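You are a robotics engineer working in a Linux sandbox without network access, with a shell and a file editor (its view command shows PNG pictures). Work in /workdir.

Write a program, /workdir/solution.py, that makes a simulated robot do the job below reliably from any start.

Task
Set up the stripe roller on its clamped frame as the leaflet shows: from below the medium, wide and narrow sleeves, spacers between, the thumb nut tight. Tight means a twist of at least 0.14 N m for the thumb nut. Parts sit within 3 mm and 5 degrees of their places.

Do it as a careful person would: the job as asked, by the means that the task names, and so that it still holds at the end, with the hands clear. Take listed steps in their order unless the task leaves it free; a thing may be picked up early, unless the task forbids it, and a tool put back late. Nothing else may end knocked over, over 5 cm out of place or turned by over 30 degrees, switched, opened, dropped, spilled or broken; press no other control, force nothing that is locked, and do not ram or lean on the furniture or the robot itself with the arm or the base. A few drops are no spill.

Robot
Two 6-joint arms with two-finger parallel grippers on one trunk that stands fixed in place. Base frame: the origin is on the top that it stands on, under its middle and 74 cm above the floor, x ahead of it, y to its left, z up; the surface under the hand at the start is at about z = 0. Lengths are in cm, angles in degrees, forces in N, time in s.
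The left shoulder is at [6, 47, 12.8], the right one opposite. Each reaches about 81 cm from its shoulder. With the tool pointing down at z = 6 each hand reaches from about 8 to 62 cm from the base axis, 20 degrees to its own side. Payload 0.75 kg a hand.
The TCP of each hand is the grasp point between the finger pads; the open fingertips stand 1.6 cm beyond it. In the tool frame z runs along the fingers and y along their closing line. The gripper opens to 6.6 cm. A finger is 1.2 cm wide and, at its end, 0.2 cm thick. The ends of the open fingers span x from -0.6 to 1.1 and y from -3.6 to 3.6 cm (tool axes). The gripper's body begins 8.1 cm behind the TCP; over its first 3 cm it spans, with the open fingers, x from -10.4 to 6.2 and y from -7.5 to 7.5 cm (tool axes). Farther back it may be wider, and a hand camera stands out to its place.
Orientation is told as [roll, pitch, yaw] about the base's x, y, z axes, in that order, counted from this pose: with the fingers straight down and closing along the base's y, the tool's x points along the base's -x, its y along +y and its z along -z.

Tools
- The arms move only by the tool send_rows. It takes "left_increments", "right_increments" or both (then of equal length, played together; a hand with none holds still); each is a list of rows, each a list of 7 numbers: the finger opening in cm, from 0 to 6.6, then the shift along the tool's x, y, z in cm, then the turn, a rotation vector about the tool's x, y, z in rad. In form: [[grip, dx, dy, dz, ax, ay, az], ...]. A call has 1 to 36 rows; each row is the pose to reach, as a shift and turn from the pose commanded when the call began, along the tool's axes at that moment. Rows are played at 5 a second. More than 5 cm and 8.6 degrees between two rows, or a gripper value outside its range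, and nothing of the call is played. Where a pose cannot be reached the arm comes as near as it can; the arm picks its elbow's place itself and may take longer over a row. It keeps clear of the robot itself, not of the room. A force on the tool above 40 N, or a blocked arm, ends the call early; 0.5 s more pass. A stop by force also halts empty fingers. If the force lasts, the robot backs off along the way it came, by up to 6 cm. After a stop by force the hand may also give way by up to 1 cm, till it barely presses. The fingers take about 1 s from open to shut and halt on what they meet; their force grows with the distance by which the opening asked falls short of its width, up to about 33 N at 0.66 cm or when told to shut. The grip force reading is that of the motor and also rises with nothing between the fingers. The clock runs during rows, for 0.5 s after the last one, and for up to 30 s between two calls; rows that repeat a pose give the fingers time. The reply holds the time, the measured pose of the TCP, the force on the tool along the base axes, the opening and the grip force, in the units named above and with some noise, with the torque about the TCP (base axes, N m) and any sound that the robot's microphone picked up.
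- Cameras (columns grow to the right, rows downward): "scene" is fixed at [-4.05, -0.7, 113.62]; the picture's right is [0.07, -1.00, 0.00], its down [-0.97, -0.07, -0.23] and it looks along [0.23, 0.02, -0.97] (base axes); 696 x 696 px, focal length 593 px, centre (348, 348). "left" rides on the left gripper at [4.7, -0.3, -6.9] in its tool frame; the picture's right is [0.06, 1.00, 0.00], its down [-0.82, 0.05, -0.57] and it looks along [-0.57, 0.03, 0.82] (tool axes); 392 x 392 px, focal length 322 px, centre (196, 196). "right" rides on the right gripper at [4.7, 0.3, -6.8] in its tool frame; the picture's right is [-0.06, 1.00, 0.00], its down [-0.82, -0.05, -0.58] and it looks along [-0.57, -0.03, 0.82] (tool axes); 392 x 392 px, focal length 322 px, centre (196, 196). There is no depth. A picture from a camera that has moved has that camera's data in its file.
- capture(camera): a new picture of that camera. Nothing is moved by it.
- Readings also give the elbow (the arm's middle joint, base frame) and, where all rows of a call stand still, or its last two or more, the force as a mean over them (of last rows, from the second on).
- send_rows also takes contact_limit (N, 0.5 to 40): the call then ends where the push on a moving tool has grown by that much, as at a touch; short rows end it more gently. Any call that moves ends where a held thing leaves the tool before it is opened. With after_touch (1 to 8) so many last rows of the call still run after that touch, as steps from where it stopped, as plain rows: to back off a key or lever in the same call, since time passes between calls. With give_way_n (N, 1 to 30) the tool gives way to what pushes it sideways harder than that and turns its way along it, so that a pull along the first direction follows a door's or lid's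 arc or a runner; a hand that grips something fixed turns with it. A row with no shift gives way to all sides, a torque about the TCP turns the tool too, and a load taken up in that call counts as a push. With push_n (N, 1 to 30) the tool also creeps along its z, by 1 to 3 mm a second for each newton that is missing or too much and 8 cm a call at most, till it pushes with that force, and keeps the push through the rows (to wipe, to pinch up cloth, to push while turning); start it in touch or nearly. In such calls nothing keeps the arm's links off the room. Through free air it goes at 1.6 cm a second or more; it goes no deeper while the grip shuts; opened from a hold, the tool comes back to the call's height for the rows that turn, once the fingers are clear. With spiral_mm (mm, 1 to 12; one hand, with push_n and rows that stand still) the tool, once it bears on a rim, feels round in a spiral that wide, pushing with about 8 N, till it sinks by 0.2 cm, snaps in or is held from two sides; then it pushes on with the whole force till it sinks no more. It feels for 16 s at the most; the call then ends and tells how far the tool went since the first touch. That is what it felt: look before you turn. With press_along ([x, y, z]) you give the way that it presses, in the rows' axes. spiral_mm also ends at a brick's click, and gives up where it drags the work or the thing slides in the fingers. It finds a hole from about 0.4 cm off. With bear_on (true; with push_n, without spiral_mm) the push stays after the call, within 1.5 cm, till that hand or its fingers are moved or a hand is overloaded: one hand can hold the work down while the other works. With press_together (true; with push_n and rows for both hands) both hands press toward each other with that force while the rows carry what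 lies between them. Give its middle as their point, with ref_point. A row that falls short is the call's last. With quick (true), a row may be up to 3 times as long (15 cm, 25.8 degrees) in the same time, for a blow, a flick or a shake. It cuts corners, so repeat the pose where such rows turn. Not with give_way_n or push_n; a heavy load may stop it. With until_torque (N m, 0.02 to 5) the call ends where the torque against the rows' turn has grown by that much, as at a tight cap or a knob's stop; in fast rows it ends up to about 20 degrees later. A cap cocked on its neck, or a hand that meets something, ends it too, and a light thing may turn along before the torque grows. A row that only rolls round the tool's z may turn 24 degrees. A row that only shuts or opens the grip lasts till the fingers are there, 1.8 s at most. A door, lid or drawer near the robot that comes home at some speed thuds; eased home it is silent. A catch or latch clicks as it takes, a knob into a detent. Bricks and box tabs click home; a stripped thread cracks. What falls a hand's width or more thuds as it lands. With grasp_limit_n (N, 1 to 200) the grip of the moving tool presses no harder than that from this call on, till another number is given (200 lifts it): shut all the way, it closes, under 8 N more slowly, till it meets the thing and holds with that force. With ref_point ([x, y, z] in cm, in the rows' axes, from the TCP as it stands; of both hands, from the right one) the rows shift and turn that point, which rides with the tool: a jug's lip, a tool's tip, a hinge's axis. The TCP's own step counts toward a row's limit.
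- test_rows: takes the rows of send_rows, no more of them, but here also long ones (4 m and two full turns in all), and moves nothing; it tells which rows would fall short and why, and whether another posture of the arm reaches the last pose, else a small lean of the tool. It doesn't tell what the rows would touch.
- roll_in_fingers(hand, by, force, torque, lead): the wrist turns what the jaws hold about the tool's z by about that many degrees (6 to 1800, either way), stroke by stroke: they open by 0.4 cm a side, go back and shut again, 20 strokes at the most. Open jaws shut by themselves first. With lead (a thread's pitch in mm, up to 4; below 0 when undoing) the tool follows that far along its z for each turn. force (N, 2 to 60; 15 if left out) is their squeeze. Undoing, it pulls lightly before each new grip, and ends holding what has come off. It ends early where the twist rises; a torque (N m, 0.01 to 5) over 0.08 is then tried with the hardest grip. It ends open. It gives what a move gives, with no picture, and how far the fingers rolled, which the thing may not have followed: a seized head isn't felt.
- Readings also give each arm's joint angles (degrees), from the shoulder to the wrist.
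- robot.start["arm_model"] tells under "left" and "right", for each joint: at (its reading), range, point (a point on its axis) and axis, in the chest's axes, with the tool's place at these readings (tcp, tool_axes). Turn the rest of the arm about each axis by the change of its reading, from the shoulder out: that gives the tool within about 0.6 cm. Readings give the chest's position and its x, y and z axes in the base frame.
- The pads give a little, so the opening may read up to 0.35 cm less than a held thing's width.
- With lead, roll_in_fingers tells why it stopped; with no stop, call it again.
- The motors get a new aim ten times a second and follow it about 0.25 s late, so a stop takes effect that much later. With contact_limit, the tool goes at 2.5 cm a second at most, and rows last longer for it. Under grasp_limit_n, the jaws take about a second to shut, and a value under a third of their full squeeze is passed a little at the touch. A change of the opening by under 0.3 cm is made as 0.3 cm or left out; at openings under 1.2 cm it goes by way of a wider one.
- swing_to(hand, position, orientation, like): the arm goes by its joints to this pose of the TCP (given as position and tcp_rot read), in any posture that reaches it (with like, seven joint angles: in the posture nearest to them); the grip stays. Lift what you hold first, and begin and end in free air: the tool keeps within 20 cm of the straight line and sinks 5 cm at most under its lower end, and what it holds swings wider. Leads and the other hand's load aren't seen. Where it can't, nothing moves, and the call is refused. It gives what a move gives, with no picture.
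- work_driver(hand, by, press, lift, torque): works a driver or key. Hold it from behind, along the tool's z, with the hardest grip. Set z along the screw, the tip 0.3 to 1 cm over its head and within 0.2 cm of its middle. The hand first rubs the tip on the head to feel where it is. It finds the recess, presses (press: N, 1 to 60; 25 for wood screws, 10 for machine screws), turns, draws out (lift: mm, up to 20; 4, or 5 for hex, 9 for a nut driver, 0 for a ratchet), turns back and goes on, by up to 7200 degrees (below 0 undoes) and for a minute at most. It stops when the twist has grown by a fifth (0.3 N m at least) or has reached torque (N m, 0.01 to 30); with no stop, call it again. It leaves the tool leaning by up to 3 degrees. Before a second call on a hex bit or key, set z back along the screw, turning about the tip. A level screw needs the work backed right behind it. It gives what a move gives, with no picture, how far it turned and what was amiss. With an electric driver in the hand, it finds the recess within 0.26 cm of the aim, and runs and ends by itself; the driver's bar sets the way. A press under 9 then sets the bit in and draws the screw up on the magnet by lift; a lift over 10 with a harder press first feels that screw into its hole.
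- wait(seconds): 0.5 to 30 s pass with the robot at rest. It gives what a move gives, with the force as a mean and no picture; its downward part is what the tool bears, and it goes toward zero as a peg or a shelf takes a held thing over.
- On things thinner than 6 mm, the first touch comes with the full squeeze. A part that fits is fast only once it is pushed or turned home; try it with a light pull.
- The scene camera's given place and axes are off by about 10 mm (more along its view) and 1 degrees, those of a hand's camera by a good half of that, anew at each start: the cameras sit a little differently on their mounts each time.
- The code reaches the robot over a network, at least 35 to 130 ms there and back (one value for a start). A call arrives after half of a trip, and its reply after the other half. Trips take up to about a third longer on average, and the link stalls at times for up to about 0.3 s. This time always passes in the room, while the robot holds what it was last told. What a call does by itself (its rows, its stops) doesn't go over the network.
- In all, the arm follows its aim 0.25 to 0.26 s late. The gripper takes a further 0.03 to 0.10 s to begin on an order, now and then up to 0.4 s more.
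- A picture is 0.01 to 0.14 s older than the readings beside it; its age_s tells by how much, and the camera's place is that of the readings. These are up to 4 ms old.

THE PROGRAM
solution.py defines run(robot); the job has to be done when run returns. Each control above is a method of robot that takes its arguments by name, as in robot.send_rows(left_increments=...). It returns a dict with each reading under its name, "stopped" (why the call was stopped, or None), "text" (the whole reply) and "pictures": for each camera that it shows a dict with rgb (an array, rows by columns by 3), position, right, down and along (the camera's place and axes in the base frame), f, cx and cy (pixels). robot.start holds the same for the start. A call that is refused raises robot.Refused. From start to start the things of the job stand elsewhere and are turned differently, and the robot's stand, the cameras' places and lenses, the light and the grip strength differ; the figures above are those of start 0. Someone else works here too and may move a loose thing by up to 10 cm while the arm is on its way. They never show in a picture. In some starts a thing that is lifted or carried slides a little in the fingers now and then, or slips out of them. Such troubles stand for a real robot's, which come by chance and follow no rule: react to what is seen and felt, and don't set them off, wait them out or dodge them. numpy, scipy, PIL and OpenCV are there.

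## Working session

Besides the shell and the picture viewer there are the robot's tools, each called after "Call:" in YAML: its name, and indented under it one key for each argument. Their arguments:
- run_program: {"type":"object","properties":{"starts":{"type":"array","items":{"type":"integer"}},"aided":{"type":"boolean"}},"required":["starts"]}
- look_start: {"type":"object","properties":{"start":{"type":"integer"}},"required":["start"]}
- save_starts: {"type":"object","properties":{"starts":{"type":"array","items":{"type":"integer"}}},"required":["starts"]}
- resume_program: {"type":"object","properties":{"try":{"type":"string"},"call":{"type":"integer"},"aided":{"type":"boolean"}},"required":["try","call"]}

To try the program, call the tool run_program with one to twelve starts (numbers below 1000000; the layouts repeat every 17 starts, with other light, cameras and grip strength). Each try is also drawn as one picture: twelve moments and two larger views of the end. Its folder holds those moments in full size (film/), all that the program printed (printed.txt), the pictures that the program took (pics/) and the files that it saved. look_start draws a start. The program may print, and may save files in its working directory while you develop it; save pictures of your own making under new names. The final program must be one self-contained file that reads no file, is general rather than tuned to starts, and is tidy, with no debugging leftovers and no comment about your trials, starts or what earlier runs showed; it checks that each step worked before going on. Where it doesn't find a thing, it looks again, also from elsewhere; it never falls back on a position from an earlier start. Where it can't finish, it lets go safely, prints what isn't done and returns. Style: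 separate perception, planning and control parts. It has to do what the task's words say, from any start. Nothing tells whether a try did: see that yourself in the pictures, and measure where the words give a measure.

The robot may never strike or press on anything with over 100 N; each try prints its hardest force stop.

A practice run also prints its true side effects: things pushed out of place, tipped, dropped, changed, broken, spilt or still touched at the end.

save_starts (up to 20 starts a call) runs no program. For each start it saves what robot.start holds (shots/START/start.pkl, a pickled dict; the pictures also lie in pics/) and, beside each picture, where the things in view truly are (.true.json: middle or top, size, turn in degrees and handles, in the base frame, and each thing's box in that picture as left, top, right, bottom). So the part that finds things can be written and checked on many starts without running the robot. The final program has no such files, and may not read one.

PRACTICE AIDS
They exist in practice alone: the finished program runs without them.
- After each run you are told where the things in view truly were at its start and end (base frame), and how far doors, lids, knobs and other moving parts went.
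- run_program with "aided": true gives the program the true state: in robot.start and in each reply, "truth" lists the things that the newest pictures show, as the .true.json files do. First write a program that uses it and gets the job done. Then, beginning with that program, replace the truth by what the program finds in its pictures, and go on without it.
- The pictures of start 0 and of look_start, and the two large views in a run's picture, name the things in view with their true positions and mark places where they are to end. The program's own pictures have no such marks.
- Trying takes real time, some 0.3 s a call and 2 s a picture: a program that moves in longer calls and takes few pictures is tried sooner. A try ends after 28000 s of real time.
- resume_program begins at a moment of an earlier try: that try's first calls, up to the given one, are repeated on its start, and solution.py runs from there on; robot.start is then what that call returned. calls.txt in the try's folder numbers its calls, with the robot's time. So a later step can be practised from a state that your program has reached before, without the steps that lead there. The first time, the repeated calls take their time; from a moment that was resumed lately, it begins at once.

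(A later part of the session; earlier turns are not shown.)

View /workdir/dev/m0.png

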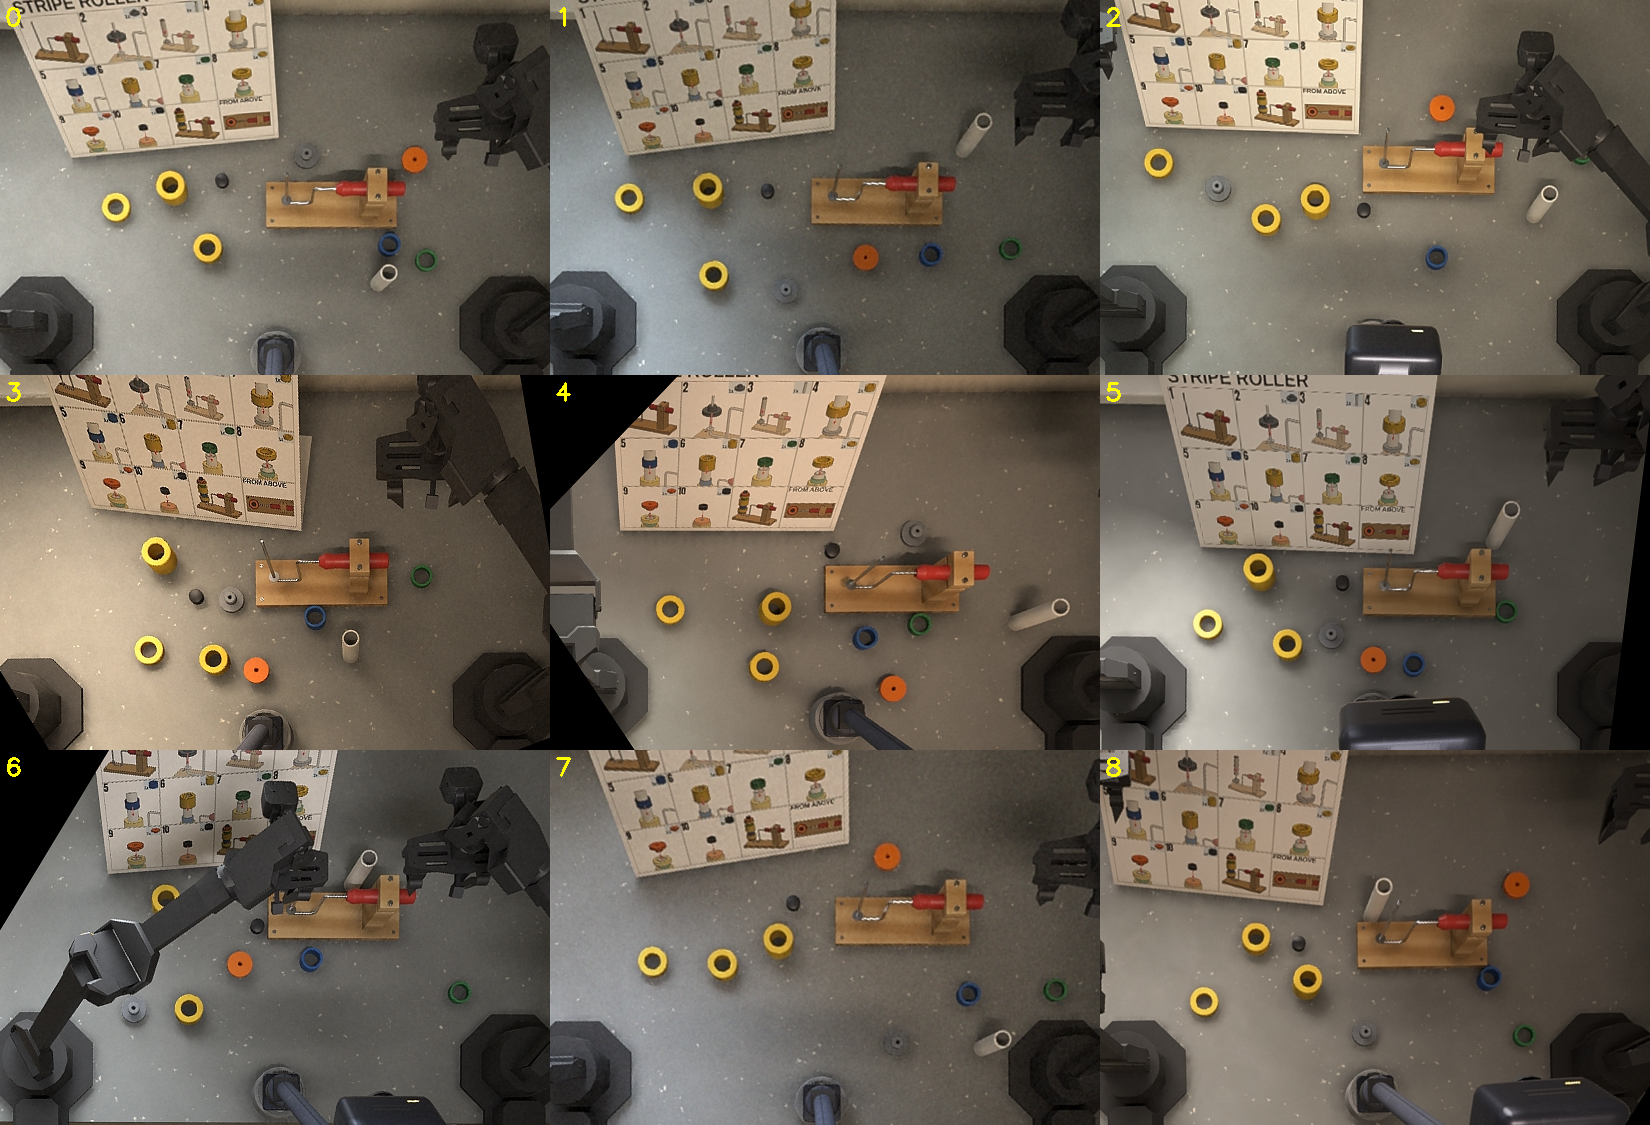

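View /workdir/dev/m1.png

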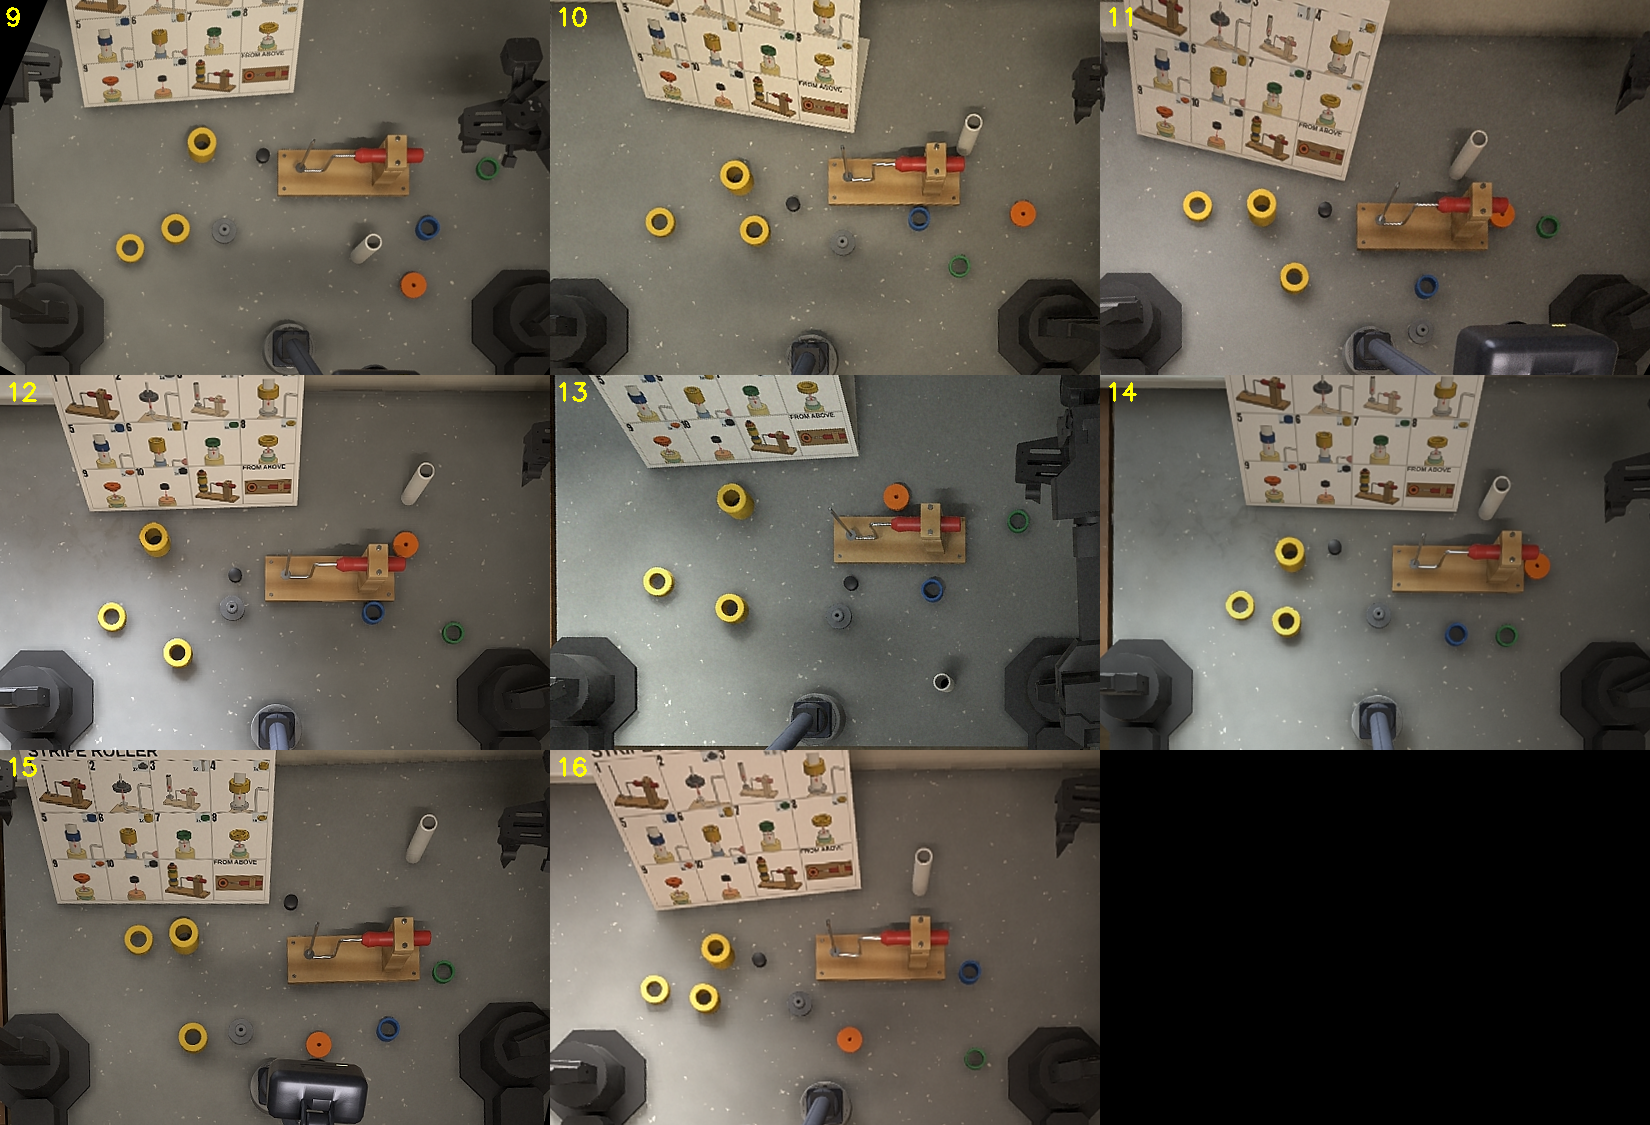

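View /workdir/dev/leaf.png

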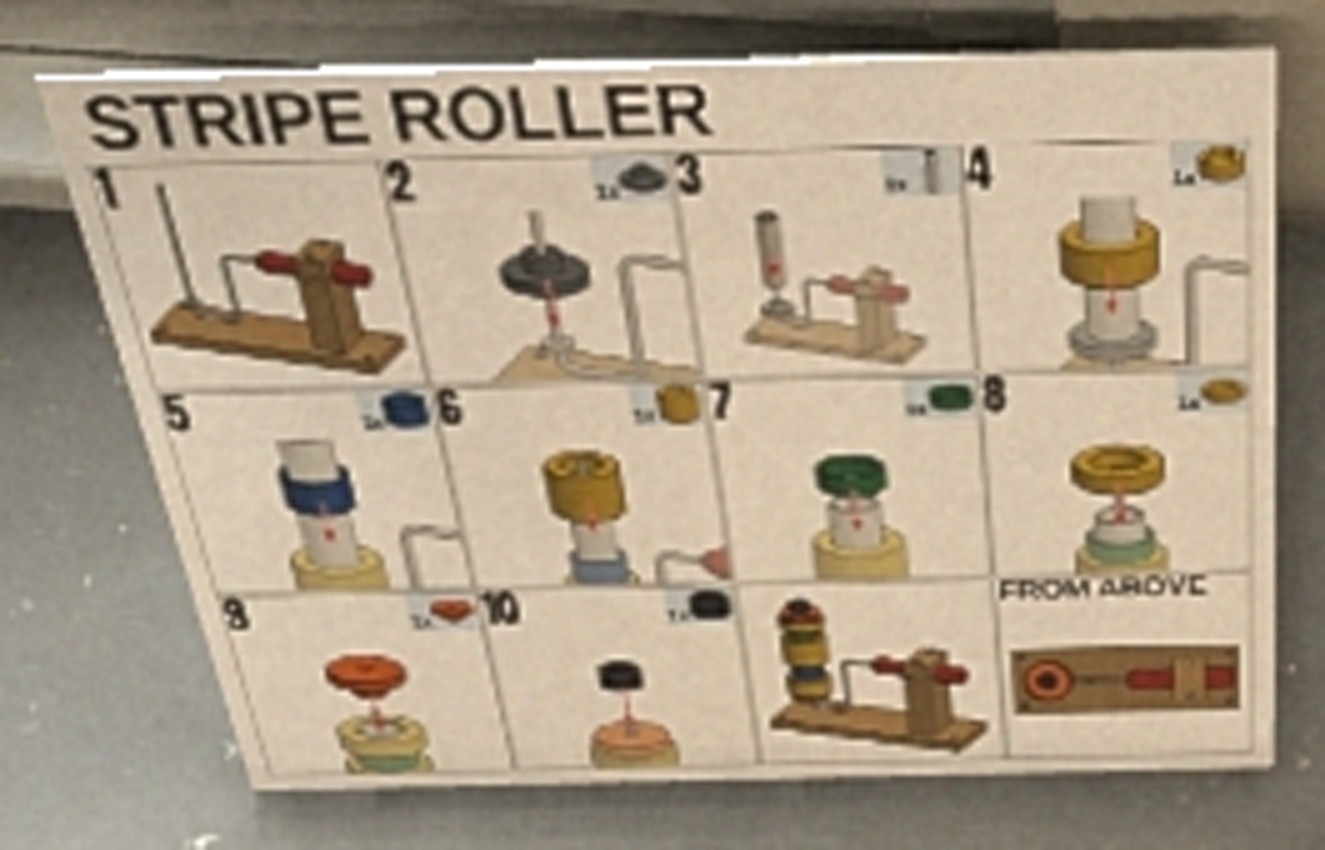

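```bash
cd /workdir; cat > dev/base0.py <<'E'
import numpy as np, pickle, time, os
from scipy.spatial.transform import Rotation as Rot
R0=np.diag([-1.,1,-1])
def rpy2R(r): return Rot.from_euler('xyz',r,degrees=True).as_matrix()@R0
class B:
    def __init__(s,robot):
        s.r=robot; s.last=robot.start; s.log=[]; s.grip={'left':6.6,'right':6.6}
    def rec(s,tag,rep):
        s.last=rep; s.log.append((tag,rep)); return rep
    def pose(s,h): return np.array(s.last[h+'_position']),rpy2R(s.last[h+'_tcp_rot'])
    def goto(s,h,p,R,step=2.5,tag='',**kw):
        p0,Rm=s.pose(h); d=Rm.T@(np.array(p,float)-p0); w=Rot.from_matrix(Rm.T@R).as_rotvec()
        n=int(min(36,max(1,np.ceil(np.linalg.norm(d)/step),np.ceil(np.degrees(np.linalg.norm(w))/6))))
        rows=[[s.grip[h],*(d*k/n),*(w*k/n)] for k in range(1,n+1)]
        rows=[[float(x) for x in r] for r in rows]
        t=time.time()
        rep=s.rec(('goto',h,tag),s.r.send_rows(**{h+'_increments':rows},**kw))
        p1,R1=s.pose(h)
        print(h,tag,'n',n,'t',rep['time_s'],'err',np.round(p1-p,2),np.round(np.degrees(Rot.from_matrix(R1@R.T).as_rotvec()),1),'F',rep[h+'_force'],rep['stopped'],list(rep['pictures']),round(time.time()-t,1))
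        return rep
    def cap(s,c,tag=''):
        rep=s.r.capture(camera=c); s.log.append((('cap',c,tag),rep)); return rep
    def save(s): pickle.dump(s.log,open('log.pkl','wb'))
E
cat dev/base0.py > solution.py; cat >> solution.py <<'E'
def run(robot):
    b=B(robot)
    print(os.getcwd(), os.listdir('.'), os.path.exists('/workdir/dev'))
    print(robot.start.get('truth'))
    r=b.goto('right',[28,-8,28],rpy2R([0,-30,60])); print(r['text']); print([k for k in r])
    r=b.goto('right',[28,-8,28],rpy2R([0,-30,60]))
    r=b.cap('right'); print(r['text']); print([k for k in r])
    b.goto('right',[30.5,-2.5,24],rpy2R([0,-30,60])); b.goto('right',[30.5,-2.5,24],rpy2R([0,-30,60]));b.cap('right')
    b.goto('right',[28,-8,22],rpy2R([0,-30,60])); b.cap('right')
    b.goto('right',[28,-8,24],rpy2R([0,-10,60])); b.cap('right')
    b.goto('right',[22,-22,24],rpy2R([0,0,60])); b.cap('right')
    b.goto('right',[30,-32,24],rpy2R([0,-30,40])); b.cap('right')
    b.goto('right',[34,-31,7],rpy2R([0,-30,30])); b.cap('right')
    b.goto('right',[25,-35,28],rpy2R([0,-30,30])); b.cap('right')
    b.goto('left',[24,25,22],rpy2R([0,-30,-60])); b.cap('left')
    b.goto('left',[26,8,22],rpy2R([0,-30,-60])); b.cap('left')
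    b.goto('left',[26,8,14],rpy2R([0,-30,-60])); b.cap('left')
    b.goto('left',[31,14,8],rpy2R([0,-30,-45])); b.cap('left')
    b.goto('left',[30,5,22],rpy2R([0,-10,-45])); b.cap('left')
    b.cap('scene')
    b.save()
E
```

```text
(no output)
```

Call:
run_program:
  starts: [0]
  aided: true

```text
start 0: the program ran to its end; ended at 29 s after 29 calls; force stops 0; side effects: none; picture: runs/003_start0/film.png
truly, at the start (base frame, cm): grey end cap middle [40.5, -6.0, 1.1], turned -124.0 degrees; orange end cap middle [39.2, -27.5, 1.1], turned -131.0 degrees; core tube middle [14.9, -20.5, 6.0], turned -80.0 degrees; medium roller sleeve middle [21.6, 13.5, 1.3], turned -122.0 degrees; blue spacer middle [22.4, -22.5, 1.2], turned 130.0 degrees; wide roller sleeve middle [33.5, 20.6, 2.1], turned 56.0 degrees; green spacer middle [19.4, -30.0, 0.7], turned -73.0 degrees; narrow roller sleeve middle [30.0, 32.1, 0.7], turned -69.0 degrees; thumb nut middle [35.5, 10.9, 0.8], turned 143.0 degrees; leaflet middle [51.8, 21.4, 13.3], turned -85.0 degrees; red tester pot middle [22.5, 70.0, 1.5], turned -85.0 degrees; right window middle [76.2, 55.3, 53.7], turned to 0.0 degrees (shut 0.0, open 40.0)
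truly, at the end (base frame, cm): grey end cap middle [40.5, -6.0, 1.1], turned -124.0 degrees; orange end cap middle [34.2, -32.0, 1.1], turned -126.0 degrees; core tube middle [14.9, -20.5, 6.0], turned -80.0 degrees; medium roller sleeve middle [21.6, 13.5, 1.3], turned -122.0 degrees; blue spacer middle [22.4, -22.5, 1.2], turned 130.0 degrees; wide roller sleeve middle [33.5, 20.6, 2.1], turned 56.0 degrees; green spacer middle [19.4, -30.0, 0.7], turned -73.0 degrees; narrow roller sleeve middle [30.0, 32.1, 0.7], turned -69.0 degrees; thumb nut middle [35.5, 10.9, 0.8], turned 143.0 degrees; leaflet middle [51.8, 21.4, 13.3], turned -85.0 degrees
truly, parts that move: right window turns from 0 (shut) to 40 (open) degrees: 0 at the start, 0 to 0 on the way, 0 at the end
0.8] F [-0.8, -1.8, -0.7] None [] 1.6
time_s: 3.0
left_position: [39.65, 47.12, 29.08]
left_tcp_rot: [-0.1, 1.1, -0.1]
left_force: [-0.6, 0.6, -0.4]
left_ft_torque: [-0.03, -0.01, 0.01]
left_grip_width: 6.6
left_finger_force: 0.0
left_joint angles: [-0.2, -2.4, 0.0, 80.9, 0.0, 102.8, -0.3]
left_elbow: [10.7, 47.0, 42.99]
right_position: [28.16, -8.36, 27.66]
right_tcp_rot: [-0.4, -29.1, 59.4]
right_force: [-0.8, -1.8, -0.7]
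right_ft_torque: [-0.05, -0.02, -0.04]
right_grip_width: 6.6
right_finger_force: 0.1
right_joint angles: [60.6, -1.9, 0.0, 87.9, -1.1, 65.1, 1.4]
right_elbow: [8.41, -42.71, 43.0]
right joints allow a turn about the tool's z of: [170.0, -170.0]
chest position: [0.0, -0.01, 12.8]
chest axes: [[1.0, 0.0, 0.0], [0.0, 1.0, 0.0], [0.0, 0.0, 1.0]]
['stopped', 'text', 'time_s', 'left_position', 'left_tcp_rot', 'left_force', 'left_ft_torque', 'left_grip_width', 'left_finger_force', 'left_joint angles', 'left_elbow', 'right_position', 'right_tcp_rot', 'right_force', 'right_ft_torque', 'right_grip_width', 'right_finger_force', 'right_joint angles', 'right_elbow', "right joints allow a turn about the tool's z of", 'chest position', 'chest axes', 'truth', 'pictures']
right  n 1 t 4.0 err [ 0.06 -0.01  0.01] [-0.1  0.   0.2] F [-1.0, -0.9, -1.4] None [] 0.5
taken
['stopped', 'text', 'taken', 'truth', 'pictures']
right  n 3 t 5.4 err [-0.22  0.14 -0.17] [-0.2  0.   0.7] F [-1.3, -3.0, -0.5] None [] 0.7
right  n 1 t 6.2 err [-0.16  0.33 -0.13] [ 0.1 -0.   0.4] F [-0.4, -0.7, -0.6] None [] 0.6
right  n 3 t 7.6 err [ 0.05  0.42 -0.02] [ 0.1 -0.1 -0.2] F [1.5, 2.8, 1.2] None [] 0.7
right  n 4 t 9.1 err [-0.21 -0.48  0.25] [ 0.7 -0.4 -0.1] F [-1.8, -1.5, -1.7] None [] 0.6
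right  n 6 t 11.3 err [0.36 0.45 0.21] [0.4 0.  0.1] F [0.5, 2.6, 1.0] None [] 0.8
right  n 6 t 13.2 err [-0.11 -0.22  0.27] [-0.3  0.5 -0.3] F [1.4, 1.2, 1.9] None [] 0.7
right  n 8 t 15.6 err [ 0.18 -0.11  0.28] [ 0.5 -0.5 -0.1] F [0.6, 0.0, 0.7] None [] 0.9
right  n 10 t 18.3 err [-0.15 -0.01 -0.97] [-0.5  0.6  0.1] F [0.4, -0.1, -0.9] None [] 1.1
left  n 12 t 21.5 err [ 0.11 -0.1  -0.16] [ 0.9 -0.3  0.5] F [1.0, -1.4, 1.1] None [] 1.5
left  n 7 t 23.6 err [-0.34  0.6  -0.2 ] [ 0.5 -0.  -0.5] F [-0.5, 1.6, -1.3] None [] 1.0
left  n 4 t 25.2 err [ 0.39 -0.46  0.71] [-0.7 -0.7  0.2] F [0.3, 0.3, 1.0] None [] 0.7
left  n 5 t 26.9 err [-0.43 -0.46 -0.05] [-0.   0.3 -0.8] F [-0.1, -0.7, 1.0] None [] 0.6
left  n 7 t 29.1 err [ 0.6   0.77 -0.67] [0.5 0.1 1. ] F [-1.3, 3.2, -1.2] None [] 1.1
```

```bash
cd /workdir; ls runs/003_start0 runs/003_start0/pics runs/003_start0/film; head -c 600 runs/003_start0/printed.txt; cat runs/003_start0/calls.txt | head -5; cat > dev/sheet.py <<'E'
import sys,glob,cv2,numpy as np,os
def sheet(files,out,cols=4,size=392):
    ims=[]
    for f in files:
        im=cv2.imread(f) if isinstance(f,str) else f
        im=cv2.resize(im,(size,size),interpolation=cv2.INTER_AREA if im.shape[0]>size else cv2.INTER_CUBIC)
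        if isinstance(f,str): cv2.putText(im,os.path.basename(f)[:-4],(4,16),0,0.5,(0,255,255),1)
        ims.append(im)
    while len(ims)%cols: ims.append(ims[0]*0)
    cv2.imwrite(out,np.vstack([np.hstack(ims[i:i+cols]) for i in range(0,len(ims),cols)]))
if __name__=='__main__':
    d=sys.argv[1]; fs=sorted(glob.glob(d+'/pics/*.png'))
    a=int(sys.argv[2]) if len(sys.argv)>2 else 0; b=int(sys.argv[3]) if len(sys.argv)>3 else 999
    fs=[f for f in fs if a<=int(os.path.basename(f).split('_')[0])<=b]
    sheet(fs,'/workdir/dev/s.png',cols=int(sys.argv[4]) if len(sys.argv)>4 else 4,size=int(sys.argv[5]) if len(sys.argv)>5 else 392)
E
python3 dev/sheet.py runs/003_start0 1
```

```text
runs/003_start0:
calls.txt
film
film.png
log.pkl
pics
printed.txt
solution.py

runs/003_start0/film:
00_0s.png
01_5s.png
02_5s.png
03_11s.png
04_18s.png
05_18s.png
06_24s.png
07_24s.png
08_29s.png
09_29s.png
10_29s.png
11_29s.png

runs/003_start0/pics:
000_left.json
000_left.png
000_right.json
000_right.png
000_scene.json
000_scene.png
003_right.json
003_right.png
007_right.json
007_right.png
009_right.json
009_right.png
011_right.json
011_right.png
014_right.json
014_right.png
016_right.json
016_right.png
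018_right.json
018_right.png
021_right.json
021_right.png
023_left.json
023_left.png
026_left.json
026_left.png
028_left.json
028_left.png
030_left.json
030_left.png
033_left.json
033_left.png
034_scene.json
034_scene.png
/workdir/runs/003_start0 ['.link', 'solution.py', 'printed.txt', 'pics'] True
[{'name': 'grey end cap', 'centre': [40.5, -6.0, 1.1], 'size': [4.9, 4.9, 2.1], 'yaw': -124.0, 'tilt': 0, 'foot_top_z': [0.0, 2.1]}, {'name': 'orange end cap', 'centre': [39.2, -27.5, 1.1], 'size': [4.9, 4.9, 2.1], 'yaw': -131.0, 'tilt': 0, 'foot_top_z': [0.0, 2.1]}, {'name': 'core tube', 'centre': [14.9, -20.5, 6.0], 'size': [3.0, 3.0, 12.0], 'yaw': -80.0, 'tilt': 0, 'foot_top_z': [0.0, 12.0]}, {'name': 'medium roller sleeve', 'centre': [21.6, 13.5, 1.3], 'size': [5.5, 5.5, 2.5], 'yaw': -122.0, 'tilt': 0, 'foot_top_1 3.0 s send_rows
2 4.0 s send_rows
3 4.1 s capture
4 5.4 s send_rows
5 6.2 s send_rows
```

View /workdir/dev/s.png

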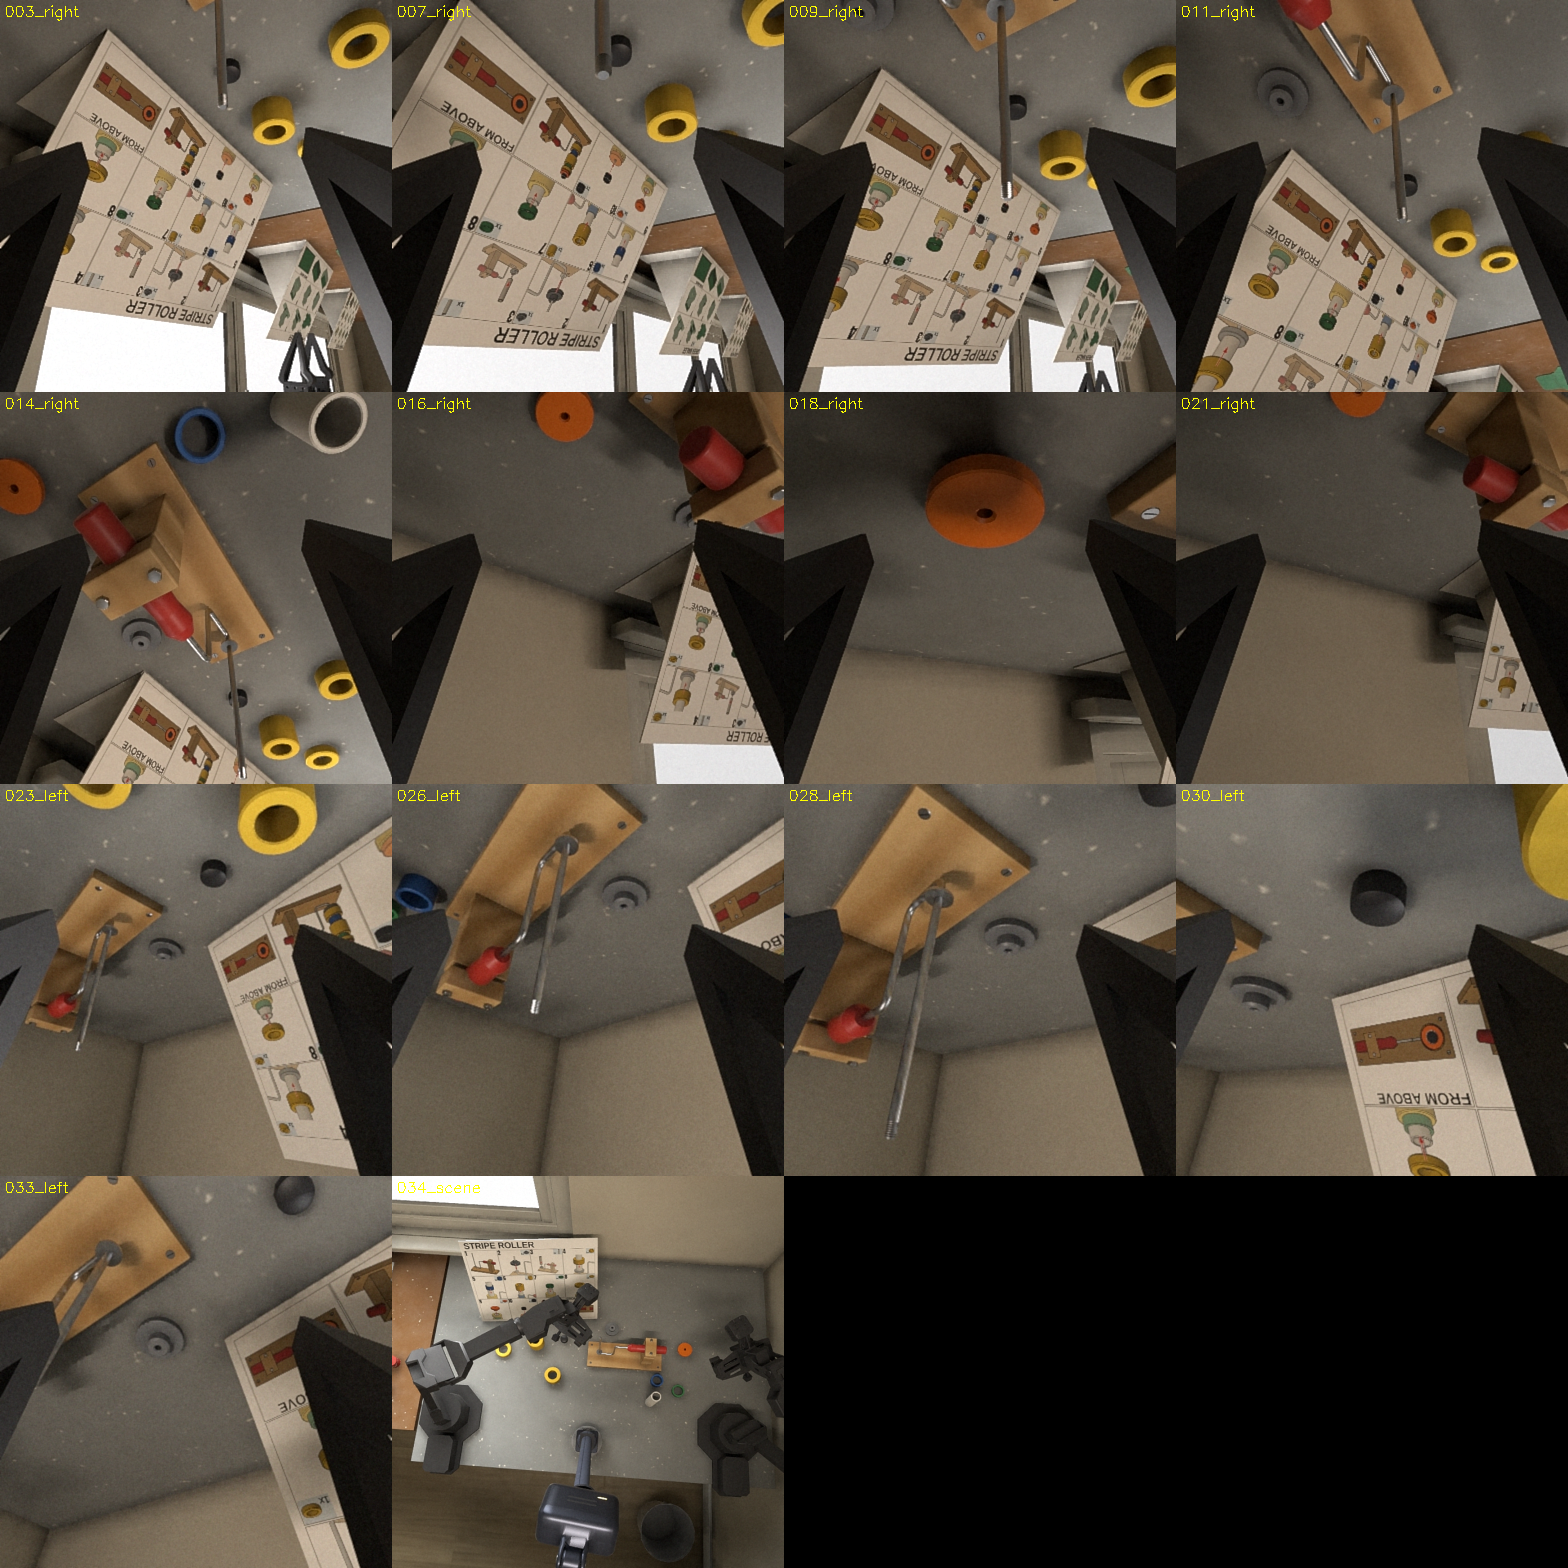

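View /workdir/runs/003_start0/film.png

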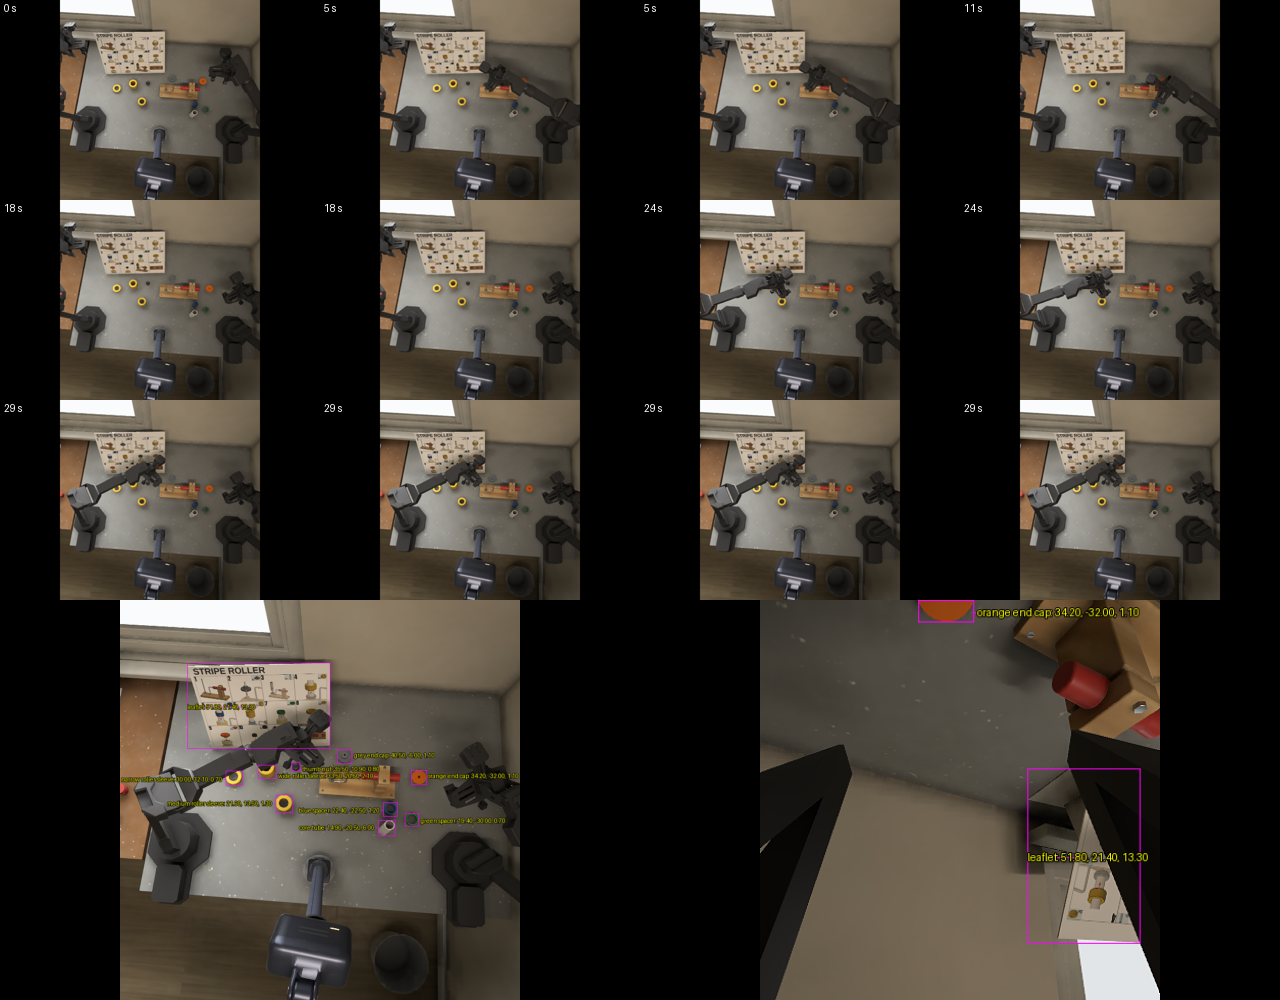

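```bash
cd /workdir; cat > dev/zoom.py <<'E'
import cv2,numpy as np
def crop(f,x,y,w=80,z=6,gain=1.0,grid=True):
    im=cv2.imread(f) if isinstance(f,str) else f
    M=np.array([[z,0,-(x-w/2)*z+ (z-1)/2],[0,z,-(y-w/2)*z+(z-1)/2]],float)
    o=cv2.warpAffine(im,M,(int(w*z),int(w*z)),flags=cv2.INTER_CUBIC)
    o=np.clip(o*float(gain),0,255).astype('u1')
    if grid:
        for k in range(int(np.ceil((x-w/2)/10))*10,int(x+w/2),10):
            u=int((k-(x-w/2))*z+(z-1)/2); cv2.line(o,(u,0),(u,6),(0,255,0)); cv2.putText(o,str(k),(u-10,16),0,0.33,(0,255,0))
        for k in range(int(np.ceil((y-w/2)/10))*10,int(y+w/2),10):
            u=int((k-(y-w/2))*z+(z-1)/2); cv2.line(o,(0,u),(6,u),(0,255,0)); cv2.putText(o,str(k),(8,u+4),0,0.33,(0,255,0))
    return o
def grid(ims,out='/workdir/dev/s.png',cols=3):
    while len(ims)%cols: ims.append(ims[0]*0)
    cv2.imwrite(out,np.vstack([np.hstack(ims[i:i+cols]) for i in range(0,len(ims),cols)]))
E
cd dev; python3 -c "
from zoom import *
d='../runs/003_start0/pics/'
grid([crop(d+'030_left.png',85,212,gain=1.8),crop(d+'030_left.png',203,115,gain=1.8),crop(d+'033_left.png',160,160,gain=1.8),crop(d+'028_left.png',110,335,gain=1.8),crop(d+'007_right.png',212,55,gain=1.8),crop(d+'028_left.png',140,120,gain=1.4)])
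"
```

```text
(no output)
```

View /workdir/dev/s.png

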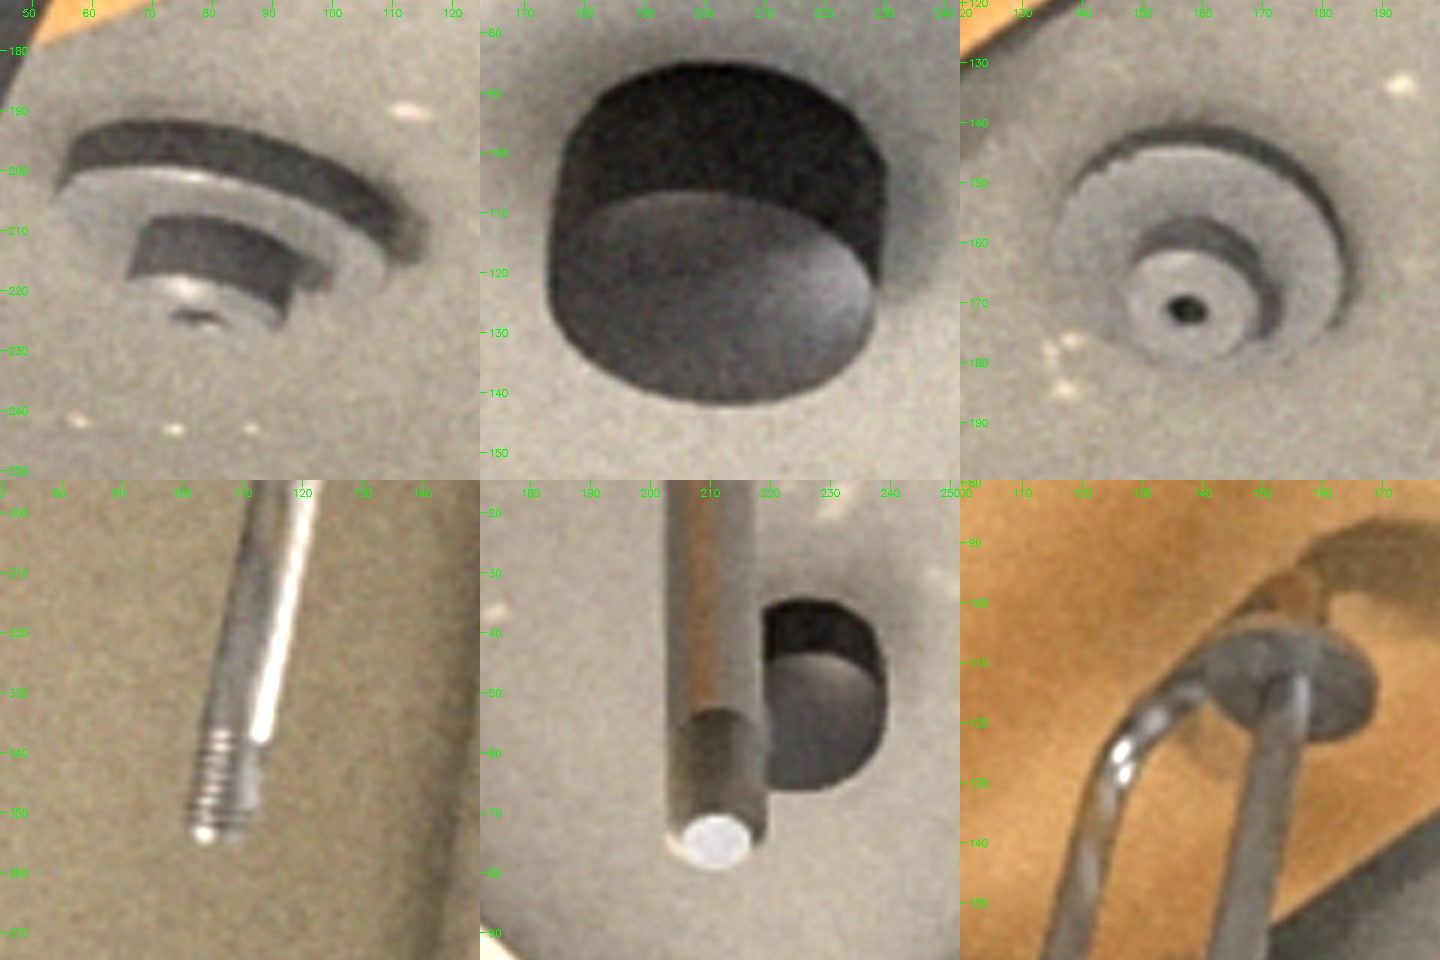

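```bash
cd /workdir/dev; cat > fit0.py <<'E'
import numpy as np, cv2, pickle, json
from scipy.spatial.transform import Rotation as Rot
from scipy.optimize import least_squares
UP=np.array([0,0,1.])
def unit(v): return v/np.linalg.norm(v,axis=-1,keepdims=True)
class View:
    def __init__(s,pic):
        s.rgb=pic['rgb']; s.p=np.array(pic['position'],float)
        u,_,vt=np.linalg.svd(np.column_stack([pic['right'],pic['down'],pic['along']])); s.R=u@vt
        s.f=pic['f']; s.c=np.array([pic['cx'],pic['cy']])-0.5
        l=np.sqrt(s.rgb.astype('f4')+8)
        ch=np.dstack([l.mean(2),(l[...,0]-l[...,1])*0.8,(l[...,2]-(l[...,0]+l[...,1])/2)*0.8])
        s.ch=cv2.GaussianBlur(ch,(0,0),0.7)
    def project(s,P):
        q=(P-s.p)@s.R
        return s.f*q[...,:2]/np.maximum(q[...,2:],0.3)+s.c
    def ray(s,uv):
        uv=np.asarray(uv,float); d=np.concatenate([(uv-s.c)/s.f,np.ones(uv.shape[:-1]+(1,))],-1)
        return unit(d@s.R.T)
    def sample(s,uv):
        sh=uv.shape[:-1]; m=uv.reshape(sh[0],-1,2).astype('f4')
        return cv2.remap(s.ch,m,None,cv2.INTER_LINEAR,borderMode=cv2.BORDER_REPLICATE).reshape(sh+(3,))
def frame(a):
    x=unit(np.cross([0,1.,0.01],a)); return np.column_stack([x,np.cross(a,x),a])
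def hidden(rings,eye,P,eps=0.03):
    d=P-eye; out=np.zeros(len(P),bool); dz=np.where(abs(d[:,2])<1e-9,1e-9,d[:,2])
    for ri,ro,h0,h1 in rings:
        ta,tb=(h0+eps/3-eye[2])/dz,(h1-eps/3-eye[2])/dz
        t0,t1=np.clip(np.minimum(ta,tb),0,1),np.clip(np.maximum(ta,tb),0,1)
        tm=np.clip(-(d[:,:2]@eye[:2])/np.maximum((d[:,:2]**2).sum(1),1e-9),t0,t1)
        rho=lambda t:np.linalg.norm(eye[:2]+t[:,None]*d[:,:2],axis=1)
        out|=(t1>t0)&(rho(tm)<ro-eps)&(np.maximum(rho(t0),rho(t1))>(ri+eps if ri else -1))
    return out
def samples(rings,eye,px):
    """local points, tangents, ids(ring, rsel, hfrac)"""
    P=[];T=[];I=[]; phi0=np.arctan2(eye[1],eye[0]); D=np.hypot(*eye[:2])
    for k,(ri,ro,h0,h1) in enumerate(rings):
        for j,r in enumerate((ri,ro)):
            if r<=0: continue
            n=int(np.clip(2*np.pi*r*px/3,12,120)); a=phi0+np.arange(n)*2*np.pi/n
            for hf in (0,1):
                h=h0+(h1-h0)*hf
                if any(m!=k and abs(o[j]-r)<1e-6 and o[2]-1e-6<=h<=o[3]+1e-6 for m,o in enumerate(rings)): continue
                P.append(np.c_[r*np.cos(a),r*np.sin(a),a*0+h]);T.append(np.c_[-np.sin(a),np.cos(a),a*0]);I.append(np.c_[a*0+k,a*0+j,a*0+hf,a])
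        if D>ro:
            n=int(np.clip((h1-h0)*px/3*D/np.linalg.norm(eye-[0,0,h0]),2,80)); hf=(np.arange(n)+.5)/n
            for sg in(-1,1):
                a=phi0+sg*np.arccos(ro/D)+hf*0
                P.append(np.c_[ro*np.cos(a),ro*np.sin(a),h0+(h1-h0)*hf]);T.append(np.tile(UP,(n,1)));I.append(np.c_[a*0+k,a*0+1,hf,a])
    P,T,I=map(np.vstack,(P,T,I)); v=~hidden(rings,eye,P)
    return P[v],T[v],I[v]
def profiles(view,uv,t,L,step=0.5):
    n=np.c_[-t[:,1],t[:,0]]; s=np.arange(-L-step,L+1.5*step,step)
    g=uv[:,None,None]+s[None,:,None,None]*n[:,None,None]+np.array([-1.,0,1])[None,None,:,None]*t[:,None,None]
    v=view.sample(g).mean(2)
    return np.linalg.norm(v[:,2:]-v[:,:-2],axis=2)/(2*step),s[1:-1],n
def peaks(g,s,L):
    w=g*np.exp(-0.5*(s/(0.8*L))**2); pk=np.zeros_like(g,bool); pk[:,1:-1]=(g[:,1:-1]>=g[:,:-2])&(g[:,1:-1]>g[:,2:])
    k=np.clip((w*pk).argmax(1),1,len(s)-2); i=np.arange(len(g)); a,b,c=g[i,k-1],g[i,k],g[i,k+1]
    return s[k]+np.clip(0.5*(a-c)/np.minimum(a-2*b+c,-1e-6),-1,1)*(s[1]-s[0]), b*pk[i,k]
def genfit(view,build,x0,sig,Ls=(8,5,3,2,1.5,1.5),mask=None,verbose=False):
    """build(x)-> (cam p, cam R, [(rings,c,a)])"""
    x0=np.array(x0,float); x=x0.copy(); sig=np.array(sig,float)
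    for L in Ls:
        view.p,view.R,S=build(x); ids=[];UV=[];TT=[]
        for m,(rings,c,a) in enumerate(S):
            F=frame(a); P,T,I=samples(rings,(view.p-c)@F,view.f/np.linalg.norm(view.p-c)); W=P@F.T+c
            uv=view.project(W); t=unit(view.project(W+0.01*T@F.T)-uv)
            ok=(uv>3).all(1)&(uv<view.rgb.shape[0]-4).all(1)&((W-view.p)@view.R[:,2]>1)
            for m2,(r2,c2,a2) in enumerate(S):
                if m2!=m: F2=frame(a2); ok&=~hidden(r2,(view.p-c2)@F2,(W-c2)@F2)
            if mask is not None: ok[ok]&=~mask[uv[ok,1].round().astype(int),uv[ok,0].round().astype(int)]
            ids.append(I[ok]);UV.append(uv[ok]);TT.append(t[ok])
        uv=np.vstack(UV);t=np.vstack(TT)
        g,s,n=profiles(view,uv,t,L); off,st=peaks(g,s,L); tgt=uv+off[:,None]*n; w=np.clip((st-0.05)/0.25,0,1)
        def res(x):
            view.p,view.R,S=build(x); W=[]
            for (rings,c,a),I in zip(S,ids):
                rg=np.array(rings)[I[:,0].astype(int)]; r=np.where(I[:,1]>0,rg[:,1],rg[:,0]); h=rg[:,2]+(rg[:,3]-rg[:,2])*I[:,2]
                W.append(np.c_[r*np.cos(I[:,3]),r*np.sin(I[:,3]),h]@frame(a).T+c)
            return ((view.project(np.vstack(W))-tgt)*n).sum(1)
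        for it in range(4):
            r=res(x); J=np.column_stack([(res(x+1e-4*e)-r)/1e-4 for e in np.eye(len(x))])
            ww=w/(1+(r/(0.25*L))**2)
            H=J.T@(J*ww[:,None])+np.diag(1/sig**2); x=x-np.linalg.solve(H,J.T@(ww*r)+(x-x0)/sig**2)
    r=res(x)
    return x,dict(uv=tgt-(-r)[:,None]*n,w=w,r=r,sd=np.sqrt(np.diag(np.linalg.inv(H)))*0.5,good=float((w*(abs(r)<0.8)).mean()),rms=float(np.sqrt((ww*r*r).sum()/ww.sum())))
def draw(view,info,z=3,box=None,gain=1.3):
    im=cv2.resize(np.clip(view.rgb[...,::-1]*gain,0,255).astype('u1'),None,fx=z,fy=z,interpolation=cv2.INTER_CUBIC)
    for p,w,r in zip(info['uv'],info['w'],info['r']):
        cv2.circle(im,(int((p[0]+.5)*z),int((p[1]+.5)*z)),1,(0,255,0) if w>.3 and abs(r)<.8 else (0,0,255),-1)
    return im
SH={'grey':[(0.34,2.45,0,0.9),(0.34,1.15,0.9,2.1)],'orange':[(0.34,1.15,0,1.2),(0.34,2.45,1.2,2.1)],'core':[(1.2,1.5,0,12)],
'medium':[(1.6,2.75,0,2.5)],'wide':[(1.6,2.75,0,4.2)],'narrow':[(1.6,2.75,0,1.4)],'blue':[(1.6,2.05,0,2.4)],'green':[(1.6,2.05,0,1.4)],'thumb':[(0,1.4,0,1.6)]}
def load(run):
    log=pickle.load(open(f'/workdir/runs/{run}/log.pkl','rb')); return log
E
cat > cal1.py <<'E'
from fit0 import *
from zoom import grid
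log=load('003_start0'); ims=[]
for tag,rep in log:
    if tag[0]!='cap' or tag[1]=='scene': continue
    v=View(rep['pictures'][tag[1]]); im=v.rgb[...,::-1].copy()
    for t in rep['truth']:
        k=t['name'].split()[0]
        if k in SH:
            c=np.array(t['centre']); c[2]=0; rings=SH[k]
            P,T,I=samples(rings,(v.p-c)@frame(UP),20)
            for u in v.project(P@frame(UP).T+c): cv2.circle(im,(int(u[0]),int(u[1])),0,(0,255,0),-1)
    ims.append(im)
grid(ims[:12],cols=4)
print(rep['truth'][:2])
E
python3 cal1.py
```

```text
[{'name': 'grey end cap', 'centre': [40.5, -6.0, 1.1], 'size': [4.9, 4.9, 2.1], 'yaw': -124.0, 'tilt': 0, 'foot_top_z': [0.0, 2.1]}, {'name': 'orange end cap', 'centre': [34.2, -32.0, 1.1], 'size': [4.9, 4.9, 2.1], 'yaw': -126.0, 'tilt': 0, 'foot_top_z': [0.0, 2.1]}]
```

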